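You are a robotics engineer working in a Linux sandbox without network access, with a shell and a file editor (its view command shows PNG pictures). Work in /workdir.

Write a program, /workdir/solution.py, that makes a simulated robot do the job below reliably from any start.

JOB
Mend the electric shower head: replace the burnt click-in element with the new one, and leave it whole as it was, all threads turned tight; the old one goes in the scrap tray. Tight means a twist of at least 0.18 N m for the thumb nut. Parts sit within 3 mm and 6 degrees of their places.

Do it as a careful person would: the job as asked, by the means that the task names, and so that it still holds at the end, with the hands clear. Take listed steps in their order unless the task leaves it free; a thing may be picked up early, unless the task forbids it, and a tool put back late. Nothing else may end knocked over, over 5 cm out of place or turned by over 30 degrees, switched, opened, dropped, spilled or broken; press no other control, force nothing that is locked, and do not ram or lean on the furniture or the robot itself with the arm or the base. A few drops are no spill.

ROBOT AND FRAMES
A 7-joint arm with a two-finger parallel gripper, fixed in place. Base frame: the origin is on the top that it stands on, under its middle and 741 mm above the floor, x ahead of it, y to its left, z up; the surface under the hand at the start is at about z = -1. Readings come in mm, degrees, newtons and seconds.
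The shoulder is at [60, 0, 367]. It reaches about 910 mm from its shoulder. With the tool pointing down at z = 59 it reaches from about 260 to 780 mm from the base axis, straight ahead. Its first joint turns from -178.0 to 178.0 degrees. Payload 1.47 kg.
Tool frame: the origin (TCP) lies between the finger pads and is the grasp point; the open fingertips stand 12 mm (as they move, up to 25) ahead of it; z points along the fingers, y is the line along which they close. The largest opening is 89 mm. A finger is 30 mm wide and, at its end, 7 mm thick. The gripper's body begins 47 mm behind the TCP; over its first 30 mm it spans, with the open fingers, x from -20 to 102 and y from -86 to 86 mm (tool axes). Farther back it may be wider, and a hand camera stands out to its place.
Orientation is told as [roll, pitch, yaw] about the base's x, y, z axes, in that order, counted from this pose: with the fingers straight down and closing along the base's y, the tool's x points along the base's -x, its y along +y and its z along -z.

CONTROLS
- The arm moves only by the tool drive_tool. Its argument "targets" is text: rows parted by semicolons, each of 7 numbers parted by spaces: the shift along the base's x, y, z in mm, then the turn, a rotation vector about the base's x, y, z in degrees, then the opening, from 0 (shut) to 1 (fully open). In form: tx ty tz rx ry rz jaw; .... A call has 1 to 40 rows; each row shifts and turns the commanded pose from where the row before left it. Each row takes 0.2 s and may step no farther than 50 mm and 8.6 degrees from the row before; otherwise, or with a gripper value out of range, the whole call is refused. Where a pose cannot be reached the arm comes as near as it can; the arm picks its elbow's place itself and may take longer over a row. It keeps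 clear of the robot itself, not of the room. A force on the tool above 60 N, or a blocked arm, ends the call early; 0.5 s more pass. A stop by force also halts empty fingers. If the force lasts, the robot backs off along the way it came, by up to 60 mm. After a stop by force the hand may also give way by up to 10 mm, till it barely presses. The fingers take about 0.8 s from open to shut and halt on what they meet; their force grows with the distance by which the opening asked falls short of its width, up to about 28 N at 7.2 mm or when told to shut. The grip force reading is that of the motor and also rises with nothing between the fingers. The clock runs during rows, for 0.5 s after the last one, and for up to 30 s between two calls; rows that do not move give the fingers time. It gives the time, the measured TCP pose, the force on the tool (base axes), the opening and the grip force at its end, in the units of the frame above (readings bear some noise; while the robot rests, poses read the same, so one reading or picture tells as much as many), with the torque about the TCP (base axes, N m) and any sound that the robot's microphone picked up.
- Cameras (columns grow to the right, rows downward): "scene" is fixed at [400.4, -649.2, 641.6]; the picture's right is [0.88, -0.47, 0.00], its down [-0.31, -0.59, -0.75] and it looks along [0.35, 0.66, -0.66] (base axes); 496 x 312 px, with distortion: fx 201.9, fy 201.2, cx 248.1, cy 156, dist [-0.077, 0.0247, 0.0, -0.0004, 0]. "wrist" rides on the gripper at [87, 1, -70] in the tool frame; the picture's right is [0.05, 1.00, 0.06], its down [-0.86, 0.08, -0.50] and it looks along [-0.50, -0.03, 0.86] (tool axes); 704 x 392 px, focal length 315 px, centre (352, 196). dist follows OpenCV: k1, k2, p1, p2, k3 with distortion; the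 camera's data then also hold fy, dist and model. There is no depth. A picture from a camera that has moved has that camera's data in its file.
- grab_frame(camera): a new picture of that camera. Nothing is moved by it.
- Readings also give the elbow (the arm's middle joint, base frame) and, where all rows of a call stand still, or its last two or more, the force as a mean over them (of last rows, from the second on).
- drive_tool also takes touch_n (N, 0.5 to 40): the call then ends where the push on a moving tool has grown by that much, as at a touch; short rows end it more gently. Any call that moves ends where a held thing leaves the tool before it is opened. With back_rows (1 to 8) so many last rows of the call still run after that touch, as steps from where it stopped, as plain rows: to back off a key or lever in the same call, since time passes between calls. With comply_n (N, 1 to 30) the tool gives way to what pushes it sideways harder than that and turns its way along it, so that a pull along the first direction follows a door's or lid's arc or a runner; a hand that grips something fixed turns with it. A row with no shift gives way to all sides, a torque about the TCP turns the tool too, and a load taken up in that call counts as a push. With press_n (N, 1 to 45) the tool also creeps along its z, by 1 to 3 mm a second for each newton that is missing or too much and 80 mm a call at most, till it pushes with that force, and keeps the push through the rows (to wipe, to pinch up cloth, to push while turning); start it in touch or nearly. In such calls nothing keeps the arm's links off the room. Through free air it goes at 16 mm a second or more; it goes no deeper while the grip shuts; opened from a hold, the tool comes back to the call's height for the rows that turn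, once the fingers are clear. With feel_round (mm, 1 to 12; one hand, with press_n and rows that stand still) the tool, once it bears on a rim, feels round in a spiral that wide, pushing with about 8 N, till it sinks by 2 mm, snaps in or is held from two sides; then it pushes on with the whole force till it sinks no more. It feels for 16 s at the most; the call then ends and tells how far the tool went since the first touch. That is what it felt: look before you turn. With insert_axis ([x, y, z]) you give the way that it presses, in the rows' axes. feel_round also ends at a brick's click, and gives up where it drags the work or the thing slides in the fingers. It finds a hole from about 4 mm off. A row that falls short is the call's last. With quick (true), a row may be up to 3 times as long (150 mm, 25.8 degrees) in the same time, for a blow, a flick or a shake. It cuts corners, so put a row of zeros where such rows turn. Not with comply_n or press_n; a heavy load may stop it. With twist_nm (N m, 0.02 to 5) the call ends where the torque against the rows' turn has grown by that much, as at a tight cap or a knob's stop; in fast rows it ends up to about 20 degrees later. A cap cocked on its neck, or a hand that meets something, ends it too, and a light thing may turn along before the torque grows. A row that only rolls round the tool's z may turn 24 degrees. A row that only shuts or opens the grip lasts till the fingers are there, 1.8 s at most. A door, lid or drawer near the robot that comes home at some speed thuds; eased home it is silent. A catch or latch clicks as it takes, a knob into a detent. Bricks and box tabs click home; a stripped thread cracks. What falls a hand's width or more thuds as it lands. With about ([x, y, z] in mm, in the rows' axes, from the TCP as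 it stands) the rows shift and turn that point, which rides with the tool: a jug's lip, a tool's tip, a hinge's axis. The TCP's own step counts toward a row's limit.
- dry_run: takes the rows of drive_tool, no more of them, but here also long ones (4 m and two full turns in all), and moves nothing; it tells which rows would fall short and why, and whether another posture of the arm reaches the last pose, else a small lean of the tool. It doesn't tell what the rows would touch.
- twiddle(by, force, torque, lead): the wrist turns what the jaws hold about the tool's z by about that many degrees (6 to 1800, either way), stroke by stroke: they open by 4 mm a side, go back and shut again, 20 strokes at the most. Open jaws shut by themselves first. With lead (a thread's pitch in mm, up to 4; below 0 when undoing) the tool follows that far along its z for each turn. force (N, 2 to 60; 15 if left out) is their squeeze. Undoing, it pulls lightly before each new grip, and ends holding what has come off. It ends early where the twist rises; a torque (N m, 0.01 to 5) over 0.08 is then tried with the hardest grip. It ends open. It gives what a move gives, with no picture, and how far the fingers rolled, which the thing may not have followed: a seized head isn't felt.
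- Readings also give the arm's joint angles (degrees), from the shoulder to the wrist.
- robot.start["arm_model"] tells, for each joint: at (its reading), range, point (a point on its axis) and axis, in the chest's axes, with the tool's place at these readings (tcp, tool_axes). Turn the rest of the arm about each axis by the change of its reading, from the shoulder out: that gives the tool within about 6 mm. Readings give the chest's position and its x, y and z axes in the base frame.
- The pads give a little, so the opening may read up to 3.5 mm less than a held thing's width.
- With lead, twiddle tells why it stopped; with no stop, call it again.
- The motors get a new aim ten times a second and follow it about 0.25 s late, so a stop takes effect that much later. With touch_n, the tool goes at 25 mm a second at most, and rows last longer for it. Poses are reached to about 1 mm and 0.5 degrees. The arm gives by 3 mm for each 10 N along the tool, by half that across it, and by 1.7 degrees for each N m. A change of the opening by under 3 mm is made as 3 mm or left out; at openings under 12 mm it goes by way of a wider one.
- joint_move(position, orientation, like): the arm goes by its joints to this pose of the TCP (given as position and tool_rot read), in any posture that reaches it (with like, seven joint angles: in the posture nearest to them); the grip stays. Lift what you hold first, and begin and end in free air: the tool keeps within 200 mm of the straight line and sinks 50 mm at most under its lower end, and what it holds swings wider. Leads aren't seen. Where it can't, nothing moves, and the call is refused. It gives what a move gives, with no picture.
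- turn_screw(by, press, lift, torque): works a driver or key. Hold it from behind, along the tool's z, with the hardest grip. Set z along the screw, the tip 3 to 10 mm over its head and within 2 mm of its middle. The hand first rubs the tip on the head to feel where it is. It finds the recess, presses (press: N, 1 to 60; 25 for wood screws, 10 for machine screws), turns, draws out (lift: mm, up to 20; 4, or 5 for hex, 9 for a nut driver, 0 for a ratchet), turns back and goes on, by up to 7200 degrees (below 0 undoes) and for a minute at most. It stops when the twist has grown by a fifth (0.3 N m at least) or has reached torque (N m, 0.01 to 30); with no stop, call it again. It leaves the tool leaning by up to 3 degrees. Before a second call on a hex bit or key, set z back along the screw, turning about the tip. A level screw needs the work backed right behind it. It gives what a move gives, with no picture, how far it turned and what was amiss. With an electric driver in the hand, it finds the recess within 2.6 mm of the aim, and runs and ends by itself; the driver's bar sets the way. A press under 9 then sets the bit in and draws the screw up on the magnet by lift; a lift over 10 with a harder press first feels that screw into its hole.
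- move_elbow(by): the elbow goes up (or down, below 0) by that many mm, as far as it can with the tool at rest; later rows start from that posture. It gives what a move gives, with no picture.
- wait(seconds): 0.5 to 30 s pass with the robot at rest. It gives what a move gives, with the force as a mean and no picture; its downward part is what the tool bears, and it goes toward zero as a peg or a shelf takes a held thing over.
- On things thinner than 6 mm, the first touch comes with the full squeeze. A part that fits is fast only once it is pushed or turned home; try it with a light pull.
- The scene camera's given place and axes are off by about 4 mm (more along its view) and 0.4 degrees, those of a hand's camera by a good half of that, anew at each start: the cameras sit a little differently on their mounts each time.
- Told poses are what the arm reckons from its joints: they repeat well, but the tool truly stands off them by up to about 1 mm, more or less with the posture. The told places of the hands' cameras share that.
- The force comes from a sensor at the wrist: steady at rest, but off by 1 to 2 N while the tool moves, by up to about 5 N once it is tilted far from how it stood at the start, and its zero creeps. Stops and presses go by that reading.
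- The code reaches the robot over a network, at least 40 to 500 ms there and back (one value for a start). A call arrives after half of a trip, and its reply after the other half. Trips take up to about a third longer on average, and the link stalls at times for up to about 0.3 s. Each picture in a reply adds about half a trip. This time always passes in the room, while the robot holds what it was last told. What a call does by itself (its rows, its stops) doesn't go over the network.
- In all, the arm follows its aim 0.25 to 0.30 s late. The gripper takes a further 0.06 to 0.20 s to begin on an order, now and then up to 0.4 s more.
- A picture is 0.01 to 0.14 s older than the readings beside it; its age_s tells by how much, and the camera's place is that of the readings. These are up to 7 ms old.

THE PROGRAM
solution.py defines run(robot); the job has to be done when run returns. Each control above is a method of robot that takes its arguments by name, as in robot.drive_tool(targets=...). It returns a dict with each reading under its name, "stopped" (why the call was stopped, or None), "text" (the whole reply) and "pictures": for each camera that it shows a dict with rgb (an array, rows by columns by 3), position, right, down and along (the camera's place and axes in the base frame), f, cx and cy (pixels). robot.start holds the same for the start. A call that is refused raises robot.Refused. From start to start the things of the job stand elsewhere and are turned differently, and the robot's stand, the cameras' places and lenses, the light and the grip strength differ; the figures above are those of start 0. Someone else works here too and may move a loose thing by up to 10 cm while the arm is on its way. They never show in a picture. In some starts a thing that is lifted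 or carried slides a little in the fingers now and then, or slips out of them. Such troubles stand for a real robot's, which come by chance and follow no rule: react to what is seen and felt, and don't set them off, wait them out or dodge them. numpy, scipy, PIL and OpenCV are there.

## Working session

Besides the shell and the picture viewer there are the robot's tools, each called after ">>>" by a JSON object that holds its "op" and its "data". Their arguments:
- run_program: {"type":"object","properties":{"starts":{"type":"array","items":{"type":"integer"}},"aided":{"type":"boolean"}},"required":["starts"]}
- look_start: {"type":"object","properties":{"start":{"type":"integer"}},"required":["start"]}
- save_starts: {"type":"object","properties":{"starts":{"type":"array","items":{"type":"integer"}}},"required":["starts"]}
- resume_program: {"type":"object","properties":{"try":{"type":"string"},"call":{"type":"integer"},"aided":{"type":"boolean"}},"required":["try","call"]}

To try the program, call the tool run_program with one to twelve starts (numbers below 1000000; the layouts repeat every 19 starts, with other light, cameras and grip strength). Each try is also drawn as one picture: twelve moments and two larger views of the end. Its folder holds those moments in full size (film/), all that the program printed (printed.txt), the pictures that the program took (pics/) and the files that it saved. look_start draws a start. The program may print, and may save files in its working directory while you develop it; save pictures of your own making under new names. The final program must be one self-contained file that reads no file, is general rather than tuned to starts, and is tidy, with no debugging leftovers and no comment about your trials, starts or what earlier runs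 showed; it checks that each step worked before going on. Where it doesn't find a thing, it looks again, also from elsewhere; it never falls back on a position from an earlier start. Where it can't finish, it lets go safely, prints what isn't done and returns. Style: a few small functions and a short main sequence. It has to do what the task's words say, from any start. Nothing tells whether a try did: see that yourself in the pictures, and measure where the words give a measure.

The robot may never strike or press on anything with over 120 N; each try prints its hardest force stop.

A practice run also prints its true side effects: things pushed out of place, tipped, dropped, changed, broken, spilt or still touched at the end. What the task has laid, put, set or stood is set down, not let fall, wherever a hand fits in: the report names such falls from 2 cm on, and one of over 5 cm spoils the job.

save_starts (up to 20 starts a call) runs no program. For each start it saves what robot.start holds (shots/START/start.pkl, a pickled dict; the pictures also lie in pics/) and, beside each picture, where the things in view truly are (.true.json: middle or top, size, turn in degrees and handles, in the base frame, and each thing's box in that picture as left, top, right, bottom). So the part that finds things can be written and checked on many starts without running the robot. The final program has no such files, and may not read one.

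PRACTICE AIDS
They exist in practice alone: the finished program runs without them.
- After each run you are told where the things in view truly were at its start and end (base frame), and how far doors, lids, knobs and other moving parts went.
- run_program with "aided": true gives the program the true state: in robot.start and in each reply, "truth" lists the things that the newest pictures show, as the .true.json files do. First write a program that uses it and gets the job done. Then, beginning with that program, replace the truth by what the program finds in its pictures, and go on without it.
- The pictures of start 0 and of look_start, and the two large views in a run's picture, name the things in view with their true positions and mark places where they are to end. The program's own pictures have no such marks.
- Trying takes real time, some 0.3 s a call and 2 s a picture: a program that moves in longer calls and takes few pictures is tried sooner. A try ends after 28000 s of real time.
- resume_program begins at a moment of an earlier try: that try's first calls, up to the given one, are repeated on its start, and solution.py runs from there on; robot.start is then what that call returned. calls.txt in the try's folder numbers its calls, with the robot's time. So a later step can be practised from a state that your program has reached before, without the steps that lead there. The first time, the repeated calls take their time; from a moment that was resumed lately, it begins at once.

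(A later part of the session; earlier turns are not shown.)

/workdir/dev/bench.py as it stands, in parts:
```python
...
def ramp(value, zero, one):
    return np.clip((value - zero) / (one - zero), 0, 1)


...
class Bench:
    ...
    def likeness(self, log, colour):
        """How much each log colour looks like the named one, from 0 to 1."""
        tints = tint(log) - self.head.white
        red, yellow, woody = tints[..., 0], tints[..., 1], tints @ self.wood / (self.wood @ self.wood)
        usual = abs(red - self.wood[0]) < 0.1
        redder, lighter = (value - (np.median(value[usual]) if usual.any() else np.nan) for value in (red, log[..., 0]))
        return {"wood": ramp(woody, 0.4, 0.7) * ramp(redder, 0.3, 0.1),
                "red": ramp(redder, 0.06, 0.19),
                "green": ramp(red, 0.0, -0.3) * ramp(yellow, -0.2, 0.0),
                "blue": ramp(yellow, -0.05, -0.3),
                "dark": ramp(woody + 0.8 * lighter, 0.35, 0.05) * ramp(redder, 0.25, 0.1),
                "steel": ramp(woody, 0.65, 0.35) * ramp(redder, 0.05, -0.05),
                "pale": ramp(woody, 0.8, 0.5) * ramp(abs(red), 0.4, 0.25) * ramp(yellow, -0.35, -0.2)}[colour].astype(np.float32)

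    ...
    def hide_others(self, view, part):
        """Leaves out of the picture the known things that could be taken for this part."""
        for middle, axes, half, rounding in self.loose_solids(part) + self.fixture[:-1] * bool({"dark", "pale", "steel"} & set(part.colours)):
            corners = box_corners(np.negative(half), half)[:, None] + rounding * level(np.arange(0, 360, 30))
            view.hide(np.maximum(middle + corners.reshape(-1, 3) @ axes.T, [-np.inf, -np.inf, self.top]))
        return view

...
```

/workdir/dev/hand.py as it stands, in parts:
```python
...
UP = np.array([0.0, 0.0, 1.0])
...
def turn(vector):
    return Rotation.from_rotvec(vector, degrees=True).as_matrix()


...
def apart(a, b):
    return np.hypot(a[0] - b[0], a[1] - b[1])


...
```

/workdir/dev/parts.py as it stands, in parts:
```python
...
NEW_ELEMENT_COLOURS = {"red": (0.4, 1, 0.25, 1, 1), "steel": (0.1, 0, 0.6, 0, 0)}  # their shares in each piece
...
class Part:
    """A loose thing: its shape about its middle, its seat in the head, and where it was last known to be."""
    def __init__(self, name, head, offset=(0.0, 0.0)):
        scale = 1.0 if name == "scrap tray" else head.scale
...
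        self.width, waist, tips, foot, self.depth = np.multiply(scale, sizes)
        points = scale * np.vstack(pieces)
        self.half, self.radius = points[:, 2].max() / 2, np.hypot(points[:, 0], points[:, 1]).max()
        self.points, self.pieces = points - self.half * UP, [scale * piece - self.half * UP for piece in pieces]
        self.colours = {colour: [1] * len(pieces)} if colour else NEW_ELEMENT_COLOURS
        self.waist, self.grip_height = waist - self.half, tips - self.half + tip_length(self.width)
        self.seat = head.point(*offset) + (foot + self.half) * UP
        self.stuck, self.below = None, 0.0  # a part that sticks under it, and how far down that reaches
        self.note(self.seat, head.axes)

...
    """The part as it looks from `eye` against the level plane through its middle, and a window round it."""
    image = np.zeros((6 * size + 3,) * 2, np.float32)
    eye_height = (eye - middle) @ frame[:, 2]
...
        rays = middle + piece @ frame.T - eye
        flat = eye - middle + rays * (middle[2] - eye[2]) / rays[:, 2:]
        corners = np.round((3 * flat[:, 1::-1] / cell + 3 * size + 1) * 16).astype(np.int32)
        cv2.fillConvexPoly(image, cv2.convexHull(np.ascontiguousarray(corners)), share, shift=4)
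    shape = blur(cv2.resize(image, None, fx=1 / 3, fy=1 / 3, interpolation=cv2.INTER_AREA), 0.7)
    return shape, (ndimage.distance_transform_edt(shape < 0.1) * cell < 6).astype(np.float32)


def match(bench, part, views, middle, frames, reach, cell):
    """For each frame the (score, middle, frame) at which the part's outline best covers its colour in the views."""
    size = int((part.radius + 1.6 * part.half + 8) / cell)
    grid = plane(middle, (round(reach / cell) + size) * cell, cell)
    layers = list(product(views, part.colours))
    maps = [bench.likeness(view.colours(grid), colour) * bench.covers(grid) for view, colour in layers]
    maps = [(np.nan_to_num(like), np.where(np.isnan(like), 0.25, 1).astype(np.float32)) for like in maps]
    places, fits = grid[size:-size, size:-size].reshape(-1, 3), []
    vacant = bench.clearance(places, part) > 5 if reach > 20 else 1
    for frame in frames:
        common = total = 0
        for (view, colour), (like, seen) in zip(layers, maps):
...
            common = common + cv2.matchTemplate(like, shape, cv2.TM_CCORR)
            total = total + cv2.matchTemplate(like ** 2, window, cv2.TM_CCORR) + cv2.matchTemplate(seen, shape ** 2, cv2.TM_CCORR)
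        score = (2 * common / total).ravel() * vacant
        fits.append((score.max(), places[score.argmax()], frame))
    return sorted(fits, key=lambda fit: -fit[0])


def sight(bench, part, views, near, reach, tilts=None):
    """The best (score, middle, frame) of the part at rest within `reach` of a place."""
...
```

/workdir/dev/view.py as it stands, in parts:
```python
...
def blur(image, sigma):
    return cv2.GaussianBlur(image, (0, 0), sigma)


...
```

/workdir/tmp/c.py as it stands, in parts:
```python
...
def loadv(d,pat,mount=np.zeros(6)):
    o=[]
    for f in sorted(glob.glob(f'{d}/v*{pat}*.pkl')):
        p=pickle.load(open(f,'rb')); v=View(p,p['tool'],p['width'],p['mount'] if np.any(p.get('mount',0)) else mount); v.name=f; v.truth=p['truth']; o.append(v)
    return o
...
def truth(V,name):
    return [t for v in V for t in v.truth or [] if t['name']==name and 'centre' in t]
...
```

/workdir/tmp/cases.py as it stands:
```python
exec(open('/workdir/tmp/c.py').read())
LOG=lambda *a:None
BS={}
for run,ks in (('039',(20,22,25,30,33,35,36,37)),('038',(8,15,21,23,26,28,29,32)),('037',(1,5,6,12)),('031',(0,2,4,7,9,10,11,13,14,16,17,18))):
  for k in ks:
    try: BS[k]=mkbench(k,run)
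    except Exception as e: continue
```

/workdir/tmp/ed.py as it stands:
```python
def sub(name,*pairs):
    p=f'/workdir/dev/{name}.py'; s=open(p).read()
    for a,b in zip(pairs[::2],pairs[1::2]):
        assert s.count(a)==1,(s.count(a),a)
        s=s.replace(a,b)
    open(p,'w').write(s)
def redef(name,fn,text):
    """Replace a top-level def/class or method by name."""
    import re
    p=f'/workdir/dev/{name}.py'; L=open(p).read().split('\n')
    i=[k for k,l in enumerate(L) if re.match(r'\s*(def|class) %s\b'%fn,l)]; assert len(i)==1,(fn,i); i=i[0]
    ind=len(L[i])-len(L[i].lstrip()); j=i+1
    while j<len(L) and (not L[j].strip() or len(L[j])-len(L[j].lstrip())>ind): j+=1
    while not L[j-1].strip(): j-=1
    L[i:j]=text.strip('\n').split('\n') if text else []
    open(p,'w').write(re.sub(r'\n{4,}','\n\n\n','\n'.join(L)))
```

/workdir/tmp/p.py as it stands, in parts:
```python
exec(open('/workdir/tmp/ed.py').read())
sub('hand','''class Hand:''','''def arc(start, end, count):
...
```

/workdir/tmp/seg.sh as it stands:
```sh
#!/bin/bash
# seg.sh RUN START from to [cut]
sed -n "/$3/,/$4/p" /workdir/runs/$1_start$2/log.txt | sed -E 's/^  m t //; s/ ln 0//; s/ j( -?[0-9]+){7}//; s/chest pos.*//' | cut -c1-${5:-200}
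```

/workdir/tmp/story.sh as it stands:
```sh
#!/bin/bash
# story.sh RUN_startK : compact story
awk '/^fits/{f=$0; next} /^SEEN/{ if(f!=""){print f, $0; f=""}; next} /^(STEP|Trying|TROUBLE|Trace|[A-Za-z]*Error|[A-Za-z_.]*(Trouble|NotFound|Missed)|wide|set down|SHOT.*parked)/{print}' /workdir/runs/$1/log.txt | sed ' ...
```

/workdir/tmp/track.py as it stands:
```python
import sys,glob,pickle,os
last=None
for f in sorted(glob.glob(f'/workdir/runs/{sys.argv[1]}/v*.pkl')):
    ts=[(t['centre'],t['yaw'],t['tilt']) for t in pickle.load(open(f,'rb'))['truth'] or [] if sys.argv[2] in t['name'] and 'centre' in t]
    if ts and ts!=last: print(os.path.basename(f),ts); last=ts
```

```bash
cd /workdir && for k in 32 33 35 22; do echo == $k; grep -B2 "slipped out" runs/039_start$k/log.txt | grep "left the tool" | sed -E 's/ d [-0-9. ]+ tw/ tw/; s/ F [-0-9. ]+ Tz [-0-9.]+//; s/ j( -?[0-9]+){7}//' | cut -c1-100; done; tmp/story.sh 039_start32 170 | sed -n '/STEP back nut/,$p'; python tmp/track.py 039_start32 thumb | tail -4;  tmp/story.sh 039_start33 170 | sed -n '/STEP back nut/,$p';  tmp/story.sh 039_start35 170 | sed -n '/STEP back str/,$p'
```

```text
== 32
  m t 131.0 n 16  p 512.4 105.5 61.8 tw 87 ln 27 w 0.0 stopped in row 6: the held thing left the too
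== 33
== 35
  m t 462.6 n 26  p 409.4 -207.0 88.6 tw -3 ln 0 w 0.0 stopped in row 25: the held thing left the to
  m t 1148.1 n 19  p 556.5 -295.7 74.9 tw -0 ln 0 w 0.0 stopped in row 1: the held thing left the to
  m t 1201.9 n 5  p 568.9 -251.5 75.0 tw 2 ln 23 w 0.0 stopped in row 5: the held thing left the too
== 22
  m t 93.0 n 13  p 62.7 -528.6 48.7 tw 10 ln 21 w 0.0 stopped in row 10: the held thing left the too
STEP back nut 692.5
STEP back nut 784.5
Trying again: the part slipped out of the fingers
Trying again: the nut was not gripped
fits {0: 0.699, 57: 0.731, 90: 0.75, 180: 0.729} SEEN 69 nut 0.75 [557.54 565.64 8.29] tilt 90 way 125 fl 129.2 err [136.54 165.64 -99.71] yaw 109.0 tilt 0
w0.75 fits {0: 0.642, 57: 0.704, 90: 0.694, 180: 0.626} SEEN 73 nut 0.70 [235.04 505.64 7.45] tilt 57 way 98 fl 350.1 err [-185.96 105.64 -100.55] yaw 109.0 tilt 0
w0.74 fits {0: 0.687, 57: 0.7, 90: 0.736, 180: 0.695} SEEN 76 nut 0.74 [447.15 551.4 8.29] tilt 90 way -84 fl 173.5 err [ 26.15 151.4 -99.71] yaw 109.0 tilt 0
w0.99 fits {0: 0.972, 57: 0.976, 90: 0.965, 180: 0.981} SEEN 79 nut 0.98 [837.52 713.66 5.99] tilt 180 way -137 fl 378.1 err [ 2.52 1.66 -1.01] yaw 143.0 tilt 180
v062_over_thumb_nut.pkl [([472.0, 97.0, 7.0], -121.0, 0), ([301.0, 437.0, 7.0], -21.0, 0), ([420.0, 401.0, 136.0], 132.0, 0)]
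v063_snug_thumb_nut.pkl [([472.0, 97.0, 7.0], -121.0, 0), ([301.0, 437.0, 7.0], -21.0, 0), ([421.0, 400.0, 108.0], 109.0, 0)]
v066_over_thumb_nut.pkl [([472.0, 97.0, 7.0], -121.0, 0), ([579.0, 439.0, 137.0], 108.0, 0), ([421.0, 400.0, 108.0], 109.0, 0)]
v067_look_thumb_nut.pkl [([472.0, 97.0, 7.0], -121.0, 0), ([835.0, 712.0, 7.0], 143.0, 180), ([421.0, 400.0, 108.0], 109.0, 0)]
STEP back nut 933.8
STEP back nut 1041.1
fits {0: 0.959, 57: 0.957, 90: 0.961, 180: 0.872} SEEN 71 nut 0.96 [627.89 84.96 12.77] tilt 90 way -135 fl 3.2 err [1.89 1.96 2.77] yaw -42.0 tilt 0
set down nut 0.2 73 nut  [-2.88 0.35 -2.96] yaw -99.0 tilt 0
set down nut -0.02 76 nut  [-1.03 1.73 2.65] yaw -134.0 tilt 90
Trying again: the nut does not sit right
set down nut -0.1 80 nut  [-2.58 2.4 2.72] yaw -136.0 tilt 90
Trying again: the part slipped out of the fingers
Trying again: the nut was not gripped
fits {0: 0.873, 57: 0.91, 90: 0.922, 180: 0.976} SEEN 86 nut 0.98 [585.03 185.58 10.37] tilt 180 way -161 fl 39.0 err [-0.97 0.58 0.37] yaw -90.0 tilt 180
set down nut -0.2 88 nut  [ 0.38 -0.15 -0.17] yaw -121.0 tilt 180
set down nut -2.15 91 nut  [ 0.09 -1.19 -0.53] yaw -102.0 tilt 90
set down nut -1.6 94 nut  [-0.14 -0.22 1.26] yaw -120.0 tilt 0
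STEP back nut 1438.4
Trying again: the nut was not gripped
fits {0: 0.975, 57: 0.965, 90: 0.958, 180: 0.879} SEEN 103 nut 0.97 [348.1 -73.98 10.37] tilt 0 way 0 fl 85.0 err [ 0.1 -0.98 0.37] yaw 76.0 tilt 0
STEP tighten 1567.0
STEP tighten 1580.4
STEP tighten 1594.8
STEP DONE 1609.8
STEP back strainer 787.7
Trying again: the strainer was not gripped
fits {0: 0.957} SEEN 54 strainer 0.96 [248.05 239.29 4.1 ] tilt 0 way 0 fl 94.4 err [0.05 0.29 0.1 ] yaw 55.0 tilt 0
STEP back restrictor 844.9
STEP back spray plate 877.5
STEP back nut 908.8
STEP back nut 1014.1
STEP back nut 1132.7
Trying again: the part slipped out of the fingers
fits {0: 0.958, 57: 0.963, 90: 0.954, 180: 0.903} SEEN 77 nut 0.96 [ 554.94 -292.91 10.23] tilt 57 way -122 fl 3.1 err [-0.06 2.09 2.23] yaw 20.0 tilt 0
set down nut 1.28 79 nut  [3.55 2.07 0.01] yaw 119.0 tilt 57
fits {0: 0.907, 57: 0.952, 90: 0.928, 180: 0.931} SEEN 81 nut 0.95 [ 578.95 -256.07 10.23] tilt 57 way 156 fl 6.3 err [1.95 0.93 0.23] yaw 119.0 tilt 57
Trying again: the part slipped out of the fingers
fits {0: 0.938, 57: 0.948, 90: 0.96, 180: 0.886} SEEN 85 nut 0.96 [ 622.99 -330.62 11.1 ] tilt 90 way -117 fl 86.4 err [0.99 1.38 1.1 ] yaw 152.0 tilt 90
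set down nut -2.56 87 nut  [0.44 0.63 1.89] yaw -75.0 tilt 0
STEP tighten 1349.1
STEP tighten 1362.2
STEP tighten 1376.7
STEP DONE 1393.1
```

```bash
cd /workdir && cat tmp/o1.txt tmp/o2.txt | cut -c1-190; tmp/seg.sh 039 32 "SHOT 66" "not gripped" 130 | sed -E 's/ d [-0-9. ]+ tw/ tw/' | head -12; echo; tmp/seg.sh 039 35 "STEP back thumb nut 1132" "slipped" 130 | sed -E 's/ d [-0-9. ]+ tw/ tw/' | tail -8; echo; tmp/seg.sh 039 33 "STEP back thumb nut 1041" "SEEN 71" 150 | grep -v "^[0-9]"; python tmp/track.py 039_start33 thumb | grep -o "v[0-9]*_\|(\[62[0-9].0, 8[^)]*)" | tr '\n' ' ' | cut -c1-600
```

```text
{'red': (0.5, 1, 0.3, 1, 1)} [(0.54, '37/v068_'), (0.58, '37/v061_'), (0.59, '37/v069_'), (0.75, '1/v021_l'), (0.76, '30/v020_'), (0.77, '18/v019_')]
   0 63 score [0.89 0.93 0.96] margin [-0.03 -0.    0.05] flip [0.89 0.93 0.96] err [0.9  1.46 1.9 ]
   32 4 score [0.93 0.93 0.94] margin [0.09 0.09 0.11] flip [0.24 0.24 0.27] err [0.6  0.99 1.12]
   94.5 78 score [0.54 0.78 0.81] margin [0.02 0.08 0.2 ] flip [0.04 0.07 0.12] err [0.85 1.46 2.55]
{'red': (0.4, 1, 0.25, 1, 1), 'steel': (0.1, 0, 0.45, 0, 0)} [(0.59, '37/v068_'), (0.62, '37/v061_'), (0.62, '37/v069_'), (0.71, '20/v018_'), (0.71, '23/v018_'), (0.71, '32/v020_')]
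   0 63 score [0.85 0.9  0.93] margin [-0.06 -0.03  0.04] flip [0.85 0.9  0.93] err [0.9  1.46 1.9 ]
   32 4 score [0.89 0.89 0.91] margin [0.11 0.11 0.14] flip [0.24 0.24 0.31] err [0.6  0.71 0.71]
   94.5 78 score [0.59 0.72 0.76] margin [-0.04  0.04  0.18] flip [0.02 0.06 0.08] err [0.75 1.35 3.51]
{'red': (0.4, 1, 0.25, 1, 1), 'steel': (0.1, 0, 0.6, 0, 0)} [(0.61, '37/v068_'), (0.63, '37/v061_'), (0.63, '37/v069_'), (0.69, '23/v018_'), (0.69, '5/v018_l'), (0.7, '20/v018_')]
   0 63 score [0.83 0.89 0.93] margin [-0.05 -0.03  0.05] flip [0.83 0.89 0.93] err [0.9  1.46 1.9 ]
   32 4 score [0.89 0.89 0.91] margin [0.11 0.11 0.15] flip [0.27 0.27 0.34] err [0.6  0.71 0.71]
   94.5 78 score [0.61 0.71 0.77] margin [-0.03  0.05  0.18] flip [0.02 0.05 0.08] err [0.75 1.35 3.51]
{'red': (0.4, 1, 0.25, 1, 1), 'pale': (0.1, 0, 0.6, 0, 0)} [(0.63, '37/v068_'), (0.65, '37/v061_'), (0.65, '37/v069_'), (0.71, '23/v018_'), (0.71, '5/v018_l'), (0.72, '20/v018_')]
   0 63 score [0.83 0.91 0.94] margin [-0.04 -0.02  0.05] flip [0.83 0.91 0.94] err [0.75 1.46 1.9 ]
   32 4 score [0.9  0.9  0.92] margin [0.13 0.13 0.16] flip [0.28 0.28 0.34] err [0.6  0.71 0.71]
   94.5 78 score [0.63 0.73 0.78] margin [-0.02  0.07  0.19] flip [0.01 0.05 0.07] err [0.75 1.35 3.01]
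SHOT 66 over thumb nut true-thought [-0.2   0.67  1.52] yaw 108.0 tilt 0
805.9 n 6 touch=4 p 579.0 438.1 141.4 tw 120 F 0.0 0.1 -0.3 Tz 0.0 w 26.0  
807.7 n 7 touch=4,compl=1.5 p 579.5 438.5 136.8 tw 120 F 0.0 -0.2 0.0 Tz 0.0 w 26.0 TOUCH 6: 
seated thumb nut 1.47
811.4 n 11 twist=0.12,press=3 p 580.1 438.6 136.6 tw -120 F 1.1 -0.5 3.0 Tz 0.01 w 26.0  
812.9 n 2  p 579.4 438.1 135.3 tw -120 F 0.0 0.0 -0.4 Tz 0.0 w 36.8  
816.4 n 14  p 578.8 438.1 133.6 tw 120 F 0.1 0.1 -0.3 Tz -0.01 w 36.8  thud
820.3 n 11 twist=0.12,press=3 p 579.1 438.7 130.5 tw -120 F 1.2 0.6 3.4 Tz -0.02 w 0.0  
821.3 n 1  p 578.6 438.1 128.9 tw -120 F 0.0 -0.2 -0.4 Tz -0.01 w 16.1  
Trying again: the part slipped out of the fingers
822.5 n 2  p 579.0 438.2 169.1 tw -120 F 0.4 0.0 -0.4 Tz 0.01 w 16.1  
823.5 n 0 JUMP=0.7/0 p 579.2 437.9 169.7 tw -120 F 0.0 0.2 -0.2 Tz -0.01 w 16.1  

1140.7 n 1  p 555.6 -296.0 74.9 tw -0 F -0.6 0.7 -0.1 Tz 0.02 w 45.6  
SEEN 75 thumb nut 0.99 [ 557.03 -295.95    8.7 ] tilt 0 way 0 from last 1.0 err [2.03 0.05 0.7 ] yaw 27.0 tilt 0
1143.8 n 10 touch=4 p 556.1 -296.3 29.7 tw -0 F -0.4 0.6 0.1 Tz 0.03 w 45.6  
1145.7 n 1  p 555.9 -296.3 29.8 tw -0 F -0.3 0.6 0.2 Tz 0.02 w 27.5  
1147.5 n 5  p 556.1 -295.5 74.9 tw -0 F -0.5 0.8 -0.2 Tz 0.02 w 23.2  
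1148.1 n 19  p 556.5 -295.7 74.9 tw -0 F -0.5 0.8 -0.2 Tz 0.02 w 0.0 stopped in row 1: the held thing left the tool;
1149.5 n 1  p 556.4 -295.7 74.8 tw -0 F -0.5 0.8 -0.2 Tz 0.02 w 16.0  
Trying again: the part slipped out of the fingers

STEP back thumb nut 1041.1
rough 0.99 [627.89  83.71  10.37]
fits {0: 0.959, 57: 0.957, 90: 0.961, 180: 0.872}
SEEN 71 thumb nut 0.96 [627.89  84.96  12.77] tilt 90 way -135 from last 3.2 err [1.89 1.96 2.77] yaw -42.0 tilt 0
v001_ v025_ v026_ ([626.0, 83.0, 10.0], -42.0, 0) v027_ ([626.0, 83.0, 10.0], -42.0, 0) v068_ ([626.0, 83.0, 10.0], -42.0, 0) v069_ ([626.0, 83.0, 10.0], -42.0, 0) v073_ v076_ ([624.0, 85.0, 13.0], -134.0, 90) v079_ v080_ v083_ v084_ v088_ v091_ v094_ ([625.0, 83.0, 10.0], -120.0, 0) v097_ v098_ v101_ v105_ v106_ v107_ v108_ v109_ 
```

```bash
cd /workdir && python - <<'E'
exec(open('/workdir/tmp/ed.py').read())
sub('bench','''                "steel": ramp(woody, 0.65, 0.35) * ramp(redder, 0.05, -0.05),
''','','''{"dark", "pale", "steel"}''','''{"dark", "pale"}''')
sub('parts','"steel":','"pale":','''    maps = [(np.nan_to_num(like), np''','''    maps = [(blur(np.nan_to_num(like), part.grain / cell), np''',
'interpolation=cv2.INTER_AREA), 0.7)','interpolation=cv2.INTER_AREA), np.hypot(0.7, part.grain / cell))',
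'''        self.colours = {colour: [1] * len(pieces)} if colour else NEW_ELEMENT_COLOURS
''','''        self.colours, self.grain = ({colour: [1] * len(pieces)}, 0.1) if colour else (NEW_ELEMENT_COLOURS, 1.0)
''')
E
cat > tmp/t27.py <<'E'
exec(open('/workdir/tmp/cases.py').read())
cases=[]
for k,(B,V) in BS.items():
    if k not in (37,23,5,20,32,30,1,18,8,15): continue
    n={}
    for v in loadv(B.d,'look_new',B.mount)[::-1]+loadv(B.d,'hover_new',B.mount)[-1:]:
        t=truth([v],'new element')
        if t and t[0]['centre'][2]<35:
            key=round(t[0]['tilt']/30),'hover' in v.name; n[key]=n.get(key,0)+1
            if n[key] in(1,2,4): cases.append((B,B.hide_others(v,Part('new element',B.head)),t[0]))
for sh,gr in eval(sys.argv[1]):
    R={0:[],32:[],94.5:[]}; low=[]
    for B,v,t in cases:
        E=Part('new element',B.head); E.colours=sh; E.grain=gr; c=np.array(t['centre'])
        tl=min(E.tilts,key=lambda a:abs(a-t['tilt']))
        F={a:sight(B,E,[v],c,14,[a]) for a in E.tilts}
        s,m,f=F[tl]; flip=match(B,E,[v],m,[turn(180*UP)@f],10,1.0)[0][0] if tl else 0
        R[tl].append((s,s-max(x[0] for a,x in F.items() if a!=tl),s-flip,apart(m,c))); low.append((round(float(s),2),v.name[23:31]))
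    print(sh,gr,sorted(low)[:5])
    for a,r in R.items():
        r=np.array(r); print('  ',a,len(r),'score',np.percentile(r[:,0],[0,10,50]),'margin',np.percentile(r[:,1],[0,10,50]),'flip',np.percentile(r[:,2],[0,10,50]),'err',np.percentile(r[:,3],[50,90,100]),flush=True)
E
export OMP_NUM_THREADS=1; timeout 500 python tmp/t27.py "[({'red':(.4,1,.3,1,1),'pale':(.1,0,.5,0,0)},1.),({'red':(.3,.85,.3,.85,.85),'pale':(.1,0,.5,0,0)},1.)]" > tmp/o1.txt & timeout 500 python tmp/t27.py "[({'red':(.3,.85,.3,.85,.85),'pale':(.1,0,.5,0,0)},1.5),({'red':(.5,1,.3,1,1)},.1)]" > tmp/o2.txt; wait; cat tmp/o1.txt tmp/o2.txt | cut -c1-200
python - <<'E'
import glob,re
for f in sorted(glob.glob('/workdir/runs/03[89]_start*/log.txt')):
    L=open(f).read().split('\n'); o=''
    z=lambda l: float(re.search(r' p \S+ \S+ (\S+)',l)[1])
    for i,l in enumerate(L):
        if l.startswith('seated thumb') and ' n 11' in L[i+1]:
            zs=[z(L[i-1])]+[z(x) for x in L[i:i+14] if ' n 11' in x][:3]
            o+=' | %s '%l.split()[-1]+' '.join('%.1f'%(a-b) for a,b in zip(zs,zs[1:]))
    print(f[14:-8],o,[l.split()[-1] for l in L if l.startswith('set down thumb')][:3])
E
```

```text
{'red': (0.4, 1, 0.3, 1, 1), 'pale': (0.1, 0, 0.5, 0, 0)} 1.0 [(0.7, '37/v068_'), (0.72, '37/v061_'), (0.72, '37/v069_'), (0.78, '30/v016_'), (0.8, '1/v021_l')]
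   0 24 score [0.89 0.95 0.97] margin [-0.02 -0.01  0.06] flip [0.89 0.95 0.97] err [0.9  1.46 1.9 ]
   32 4 score [0.94 0.94 0.96] margin [0.14 0.14 0.15] flip [0.24 0.24 0.31] err [0.5  0.64 0.71]
   94.5 30 score [0.7  0.77 0.85] margin [0.01 0.1  0.21] flip [0.02 0.05 0.08] err [0.9  1.75 2.61]
{'red': (0.3, 0.85, 0.3, 0.85, 0.85), 'pale': (0.1, 0, 0.5, 0, 0)} 1.0 [(0.74, '37/v061_'), (0.74, '37/v068_'), (0.75, '37/v069_'), (0.77, '30/v016_'), (0.78, '20/v016_')]
   0 24 score [0.9  0.93 0.95] margin [-0.04 -0.02  0.05] flip [0.9  0.93 0.95] err [0.9  1.46 2.15]
   32 4 score [0.92 0.92 0.93] margin [0.12 0.13 0.14] flip [0.22 0.22 0.29] err [0.5  0.64 0.71]
   94.5 30 score [0.74 0.77 0.83] margin [-0.04  0.03  0.18] flip [0.02 0.05 0.07] err [0.9  1.76 3.78]
{'red': (0.3, 0.85, 0.3, 0.85, 0.85), 'pale': (0.1, 0, 0.5, 0, 0)} 1.5 [(0.76, '37/v061_'), (0.76, '37/v068_'), (0.76, '37/v069_'), (0.79, '20/v016_'), (0.79, '30/v016_')]
   0 24 score [0.91 0.94 0.96] margin [-0.03 -0.02  0.05] flip [0.91 0.94 0.96] err [0.98 1.46 2.15]
   32 4 score [0.93 0.93 0.94] margin [0.12 0.13 0.13] flip [0.19 0.2  0.28] err [0.5 0.5 0.5]
   94.5 30 score [0.76 0.79 0.85] margin [-0.05  0.03  0.17] flip [0.02 0.04 0.07] err [1.06 1.75 3.29]
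{'red': (0.5, 1, 0.3, 1, 1)} 0.1 [(0.54, '37/v068_'), (0.58, '37/v061_'), (0.59, '37/v069_'), (0.75, '1/v021_l'), (0.76, '30/v020_')]
   0 24 score [0.89 0.93 0.96] margin [-0.    0.    0.06] flip [0.89 0.93 0.96] err [0.9  1.46 1.9 ]
   32 4 score [0.93 0.93 0.94] margin [0.09 0.09 0.11] flip [0.24 0.24 0.27] err [0.6  0.99 1.12]
   94.5 30 score [0.54 0.74 0.79] margin [0.03 0.08 0.21] flip [0.04 0.07 0.11] err [0.9  1.75 2.55]
038_start15  | 1.24 0.5 2.9 -0.1 | 1.04 0.7 2.9 0.3 | 1.24 1.1 2.6 0.0 ['-0.15', '0.75', '-2.25']
038_start21  | 0.85 0.5 2.6 0.5 | 1.05 0.7 2.7 -0.2 | 0.75 0.9 1.5 1.3 ['-2.35', '-3.24', '-0.85']
038_start23  | 0.34 0.7 1.1 0.3 | 0.74 0.8 2.0 1.3 | 0.64 0.7 1.5 0.9 ['-0.92', '-0.82', '-1.62']
038_start26  | 0.01 0.8 0.2 1.0 | -0.69 0.5 0.6 1.2 | -0.59 0.5 1.6 -0.4 ['-1.3', '-0.26', '0.0']
038_start28  | 1.02 0.7 2.1 1.3 | 0.82 0.6 2.0 -0.3 | 1.02 0.5 1.7 0.5 ['-0.08', '0.32', '-0.68']
038_start29  | 1.45 0.7 2.8 1.0 | 1.65 0.8 3.0 0.1 | 1.45 0.9 2.0 0.6 ['0.41', '-1.59', '-1.99']
038_start32  ['2.4', '0.7', '-0.2']
038_start8  | 1.57 0.6 2.6 0.2 | 1.28 0.7 2.7 0.3 | 1.77 0.8 2.3 1.8 ['-2.08', '-1.58', '-3.58']
039_start20  | 0.59 0.7 2.0 1.6 | 0.7 0.9 2.2 0.7 | 0.69 0.8 3.3 0.3 ['-1.07', '-1.87', '0.13']
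039_start22  | -1.43 0.8 1.1 1.0 | -1.63 0.5 0.5 0.2 | -1.53 0.8 0.6 0.1 ['-0.18', '-0.38', '-1.18']
039_start23  | -1.71 0.8 1.0 0.3 | -0.62 0.8 2.0 -0.1 | -0.42 0.7 2.2 0.1 ['-2.67', '-1.97', '-0.67']
039_start25  | -1.38 0.7 0.8 0.6 | -1.78 0.6 0.2 0.0 | -1.19 0.8 0.3 1.0 ['-1.22', '-0.32', '-0.22']
039_start30  | -2.21 0.5 -0.7 1.2 | 1.09 3.6 0.1 0.4 | -1.91 0.9 -1.0 1.5 ['-0.28', '1.52', '-1.18']
039_start32  | 1.37 4.3 0.4 -0.1 | 1.47 0.2 6.1 ['0.89', '-0.9', '1.09']
039_start33  | -1.69 0.5 0.3 0.7 | -3.49 2.2 -0.6 | -1.29 0.6 1.3 -0.2 | -1.29 0.9 1.0 0.8 ['-1.85', '-1.85', '-0.65']
039_start35  | -0.39 0.6 2.1 0.8 | -0.69 0.6 1.5 1.5 | -0.49 0.6 2.0 0.6 ['-1.47', '-0.57', '-0.67']
039_start36  | 0.34 0.5 2.5 0.0 | 0.04 0.5 2.8 -0.3 | -0.27 0.5 2.3 0.4 ['-0.92', '0.18', '-0.52']
039_start37  []
```

```bash
cd /workdir && ls dev tmp | head -100 && cat dev/build.sh && wc -l dev/*.py && cat dev/parts.py
```

```text
dev:
bench.py
build.sh
dbg.py
e1.py
e2.py
e3.py
e4.py
e5.py
e6.py
e7.py
hand.py
head.py
job.py
lib0.py
parts.py
plan.py
slip.py
view.py

tmp:
023_start0.txt
023_start2.txt
024_start0.txt
024_start2.txt
a.txt
b.txt
c.py
cases.py
ed.py
kin.py
m0.png
m1.png
m10.png
m2.png
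m3.png
ma.png
mont.py
o1.txt
o2.txt
p.py
poses.pkl
s14.txt
s9.txt
seg.sh
slides.py
story.sh
sum.sh
t1.py
t10.py
t11.py
t12.py
t13.py
t14.py
t15.py
t16.py
t17.py
t2.py
t20.py
t21.py
t22.py
t23.py
t24.py
t25.py
t26.py
t27.py
t28.py
t29.py
t3.py
t30.py
t4.py
t5.py
t6.py
t7.py
t8.py
t9.py
track.py
vm.py
#!/bin/sh
# build.sh [UNTIL]
cd /workdir/dev; (cat hand.py view.py head.py bench.py parts.py plan.py dbg.py; [ -n "$1" ] && echo "UNTIL='$1'"; cat job.py) > ../solution.py; python -m py_compile ../solution.py; python -m pyflakes ../solution.py 2>/dev/null; wc -l ../solution.py
   93 dev/bench.py
   39 dev/dbg.py
   34 dev/e1.py
   10 dev/e2.py
   17 dev/e3.py
   85 dev/e4.py
   21 dev/e5.py
   19 dev/e6.py
   24 dev/e7.py
  281 dev/hand.py
  135 dev/head.py
  345 dev/job.py
   62 dev/lib0.py
  179 dev/parts.py
  230 dev/plan.py
   17 dev/slip.py
   89 dev/view.py
 1680 total


# ---------------------------------------------------------------- loose parts

def rod(radius, low, high, upper_radius=None):
    circle = level(np.arange(0, 360, 15))
    return np.vstack([radius * circle + low * UP, (upper_radius or radius) * circle + high * UP])


def plate_ear(angle):
    return np.array([[x, side * y, z] for x, y in ((54, 22), (96, 11), (103, 5)) for side in (-1, 1) for z in (0, 4)]) @ turn(angle * UP).T


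ELEMENT = [rod(8, 0, 7) * [0.4, 1, 1], rod(14, 7, 11), rod(11.6, 11, 39), rod(11.6, 39, 42), rod(4, 42, 50)]
NEW_ELEMENT_COLOURS = {"red": (0.4, 1, 0.25, 1, 1), "pale": (0.1, 0, 0.6, 0, 0)}  # their shares in each piece
PLATE = [*map(plate_ear, NUT_ANGLES), rod(61, 0, 8), rod(61, 8, 21, 47), rod(17, 21, 40)]
TRAY = [np.array([[a * x, b * y, z] for x, y, z in ((54, 45, 0), (57, 47, 29)) for a in (-1, 1) for b in (-1, 1)])]
# Colour; convex pieces; tilts at which it can rest; width and height of its grip; height of the fingertips when it stands;
# height of its foot in the head; depth of its fit.
KINDS = {"thumb nut": ("dark", [rod(7.2, 0, 8), rod(12.4, 8, 20.4)], (0, 57, 90, 180), 25, 14.2, 6, -35.3, 9),
         "spray plate": ("pale", PLATE, (0,), 34, 33, 29, -40, 14),
         "restrictor": ("red", [rod(4, 0, 10), rod(15, 10, 18)], (0, 42.3, 90, 180), 30, 14, 11.5, -38.3, 9),
         "strainer": ("green", [rod(40, 0, 3), rod(17.5, 3, 12)], (0,), 36, 8, 5, -41, 12),
         "chamber": ("pale", [rod(27, 0, 59), rod(11, 59, 70)], (0, 90), 54, 38, 43, -99.8, 56),
         "spacer": ("blue", [rod(19, 0, 10)], (0, 90), 38, 5, 2.2, -56.8, 9),
         "burnt element": ("dark", ELEMENT, (0, 94.5, 32), 23.2, 26.5, 29, -98.8, 8),
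         "new element": (None, ELEMENT, (0, 94.5, 32), 23.2, 26.5, 17, -98.8, 8),
         "scrap tray": ("red", TRAY, (0,), 0, 0, 0, 0, 0)}


class Part:
    """A loose thing: its shape about its middle, its seat in the head, and where it was last known to be."""

    def __init__(self, name, head, offset=(0.0, 0.0)):
        scale = 1.0 if name == "scrap tray" else head.scale
        self.name, colour, pieces, self.tilts, *sizes = name, *KINDS[name]
        self.width, waist, tips, foot, self.depth = np.multiply(scale, sizes)
        points = scale * np.vstack(pieces)
        self.half, self.radius = points[:, 2].max() / 2, np.hypot(points[:, 0], points[:, 1]).max()
        self.points, self.pieces = points - self.half * UP, [scale * piece - self.half * UP for piece in pieces]
        self.colours, self.grain = ({colour: [1] * len(pieces)}, 0.1) if colour else (NEW_ELEMENT_COLOURS, 1.0)
        self.waist, self.grip_height = waist - self.half, tips - self.half + tip_length(self.width)
        self.seat = head.point(*offset) + (foot + self.half) * UP
        self.stuck, self.below = None, 0.0  # a part that sticks under it, and how far down that reaches
        self.note(self.seat, head.axes)

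    def note(self, middle, frame):
        self.middle, self.frame, self.yaw = middle, frame, heading(frame[:, 1]) - 90
        self.tilt = min(self.tilts, key=lambda tilt: abs(np.cos(np.radians(tilt)) - frame[2, 2]))
        self.solids = [drum(middle + piece @ frame.T, self.below) for piece in self.pieces]
        if self.name == "scrap tray":
            self.solids = [(middle, frame, [52, 42, self.half], 10)]

    def at_rest(self, place, tilt, yaw):
        """Its (middle, frame) when it rests on that place."""
        frame = turn(yaw * UP) @ turn([0, tilt, 0])
        return place + (self.below - (self.points @ frame[2]).min()) * UP, frame

    def drops(self, tilt):
        """The gaps over the bench at which it may be let go without tipping over."""
        return (0, 3, 6) if tilt or self.radius > 3 * self.half else (0,)

    def yaws(self, place, tilt):
        """The yaws that look different at this tilt."""
        if tilt:
            return easy_yaw(place) + np.arange(0, 360 if tilt < 180 else 1, 12)
        return self.yaw + np.array({"spray plate": range(-60, 60, 6), "scrap tray": range(0, 180, 9)}.get(self.name, [0]))


def drum(points, below):
    """The upright cylinder round these points and what hangs under them, as a solid."""
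    low, high = points.min(0) - below * UP, points.max(0)
    return (low + high) / 2, np.eye(3), (high - low) / 2 * UP, apart(points.T, (low + high) / 2).max()


def silhouette(part, shares, middle, frame, eye, size, cell):
    """The part as it looks from `eye` against the level plane through its middle, and a window round it."""
    image = np.zeros((6 * size + 3,) * 2, np.float32)
    eye_height = (eye - middle) @ frame[:, 2]
    for piece, share in sorted(zip(part.pieces, shares), key=lambda p: -abs(p[0][:, 2].mean() - eye_height)):
        rays = middle + piece @ frame.T - eye
        flat = eye - middle + rays * (middle[2] - eye[2]) / rays[:, 2:]
        corners = np.round((3 * flat[:, 1::-1] / cell + 3 * size + 1) * 16).astype(np.int32)
        cv2.fillConvexPoly(image, cv2.convexHull(np.ascontiguousarray(corners)), share, shift=4)
    shape = blur(cv2.resize(image, None, fx=1 / 3, fy=1 / 3, interpolation=cv2.INTER_AREA), np.hypot(0.7, part.grain / cell))
    return shape, (ndimage.distance_transform_edt(shape < 0.1) * cell < 6).astype(np.float32)


def match(bench, part, views, middle, frames, reach, cell):
    """For each frame the (score, middle, frame) at which the part's outline best covers its colour in the views."""
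    size = int((part.radius + 1.6 * part.half + 8) / cell)
    grid = plane(middle, (round(reach / cell) + size) * cell, cell)
    layers = list(product(views, part.colours))
    maps = [bench.likeness(view.colours(grid), colour) * bench.covers(grid) for view, colour in layers]
    maps = [(blur(np.nan_to_num(like), part.grain / cell), np.where(np.isnan(like), 0.25, 1).astype(np.float32)) for like in maps]
    places, fits = grid[size:-size, size:-size].reshape(-1, 3), []
    vacant = bench.clearance(places, part) > 5 if reach > 20 else 1
    for frame in frames:
        common = total = 0
        for (view, colour), (like, seen) in zip(layers, maps):
            shape, window = silhouette(part, part.colours[colour], middle, frame, view.eye, size, cell)
            common = common + cv2.matchTemplate(like, shape, cv2.TM_CCORR)
            total = total + cv2.matchTemplate(like ** 2, window, cv2.TM_CCORR) + cv2.matchTemplate(seen, shape ** 2, cv2.TM_CCORR)
        score = (2 * common / total).ravel() * vacant
        fits.append((score.max(), places[score.argmax()], frame))
    return sorted(fits, key=lambda fit: -fit[0])


def sight(bench, part, views, near, reach, tilts=None):
    """The best (score, middle, frame) of the part at rest within `reach` of a place."""
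    fits, cell = [], max(part.radius, 20) / 40
    for tilt, sunk in product(tilts or part.tilts, {0, part.below}):
        middles, frames = zip(*(part.at_rest(at(near, bench.top - sunk), tilt, yaw) for yaw in part.yaws(near, tilt)))
        for _, middle, frame in match(bench, part, views, middles[0], frames, reach, 2.5 * cell)[:4]:
            turned = [turn(yaw * UP) @ frame for yaw in (np.arange(-5, 5.1) if len(frames) > 1 else [0])]
            fits.append(match(bench, part, views, middle, turned, 8 * cell, min(cell, 1.0))[0])
    FITS(part, fits, views)
    return max(fits, key=lambda fit: fit[0])


def look_at(hand, bench, part, target, earlier=()):
    """A picture of that place, from as near as the things round it allow, and from another side than the earlier ones."""
    def cost(further, pitch, twist):
        place, axes = hand.viewpoint(target, distance + further, pitch, twist)
        ray = unit(place + axes @ hand.eye - target)
        hidden = ramp(bench.clearance(target + np.outer(range(50, 200, 15), ray), part).min(), 28, 0)
        alike = sum(ramp(ray @ unit(view.eye - target), 0.4, 1) for view in earlier)
        return further / 70 + strain(place, axes) + abs(twist) / 100 + abs(pitch - 10) / 30 + 5 * hidden + 10 * alike, place, axes

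    distance = 130 + 1.9 * part.radius
    options = product((0, 50, 100, 170, 260), (-25, -8, 10, 26, 40, 55), (0, -50, 50, -100, 100))
    for total, place, axes in sorted((cost(*option) for option in options), key=lambda c: c[0]):
        if total < np.inf and min(room_at(bench, place, axes, FULL_OPENING, load=hand.load())) > 20:
            travel(hand, bench, place, axes)
            break
    return bench.hide_others(hand.view("look " + part.name), part)


def guesses(hand, bench, part):
    """Places where the part may be: where it was last known, then whatever looks like it from high up."""
    last = at(part.middle, bench.top)
    yield part.at_rest(last, part.tilt, part.yaw)[0]
    for station in [last] + sorted((bench.point(*station) for station in STATIONS), key=lambda place: apart(place, last)):
        travel(hand, bench, *hand.overhead(station, 430))
        view = bench.hide_others(hand.view("wide " + part.name), part)
        score, middle, _ = sight(bench, part, [view], station, 300)
        LOG("wide", part.name, score, middle)
        if score > 0.5:
            yield middle


def examine(hand, bench, part, near):
    """(score, middle, frame, view) of the part near this place. If it is not as it was left, it takes two views to tell."""
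    view = look_at(hand, bench, part, near)
    score, middle, frame = sight(bench, part, [view], near, 8, [part.tilt])
    if score < 0.8 or np.linalg.norm(middle - part.middle) > 3:
        score, middle, frame = sight(bench, part, [view], near, 130)
        LOG("rough", score, middle)
        if score > 0.45:
            view = view if apart(middle, near) < 25 else look_at(hand, bench, part, middle)
            score, middle, frame = sight(bench, part, [view, look_at(hand, bench, part, middle, [view])], middle, 14)
    SEEN(part, score, middle, frame)
    return score, middle, frame, view


def locate(hand, bench, part):
    """Finds how the part rests on the bench, and returns a view of it."""
    fits = []
    for near in guesses(hand, bench, part):
        fits.append(examine(hand, bench, part, near))
        if fits[-1][0] > 0.75:
            break
    score, middle, frame, view = max(fits, key=lambda fit: fit[0])
    if score < 0.6:
        raise NotFound(f"the {part.name} was not found")
    if middle[2] < bench.top + part.below:
        part.below = 0.0
    part.note(middle, frame)
    return view
```

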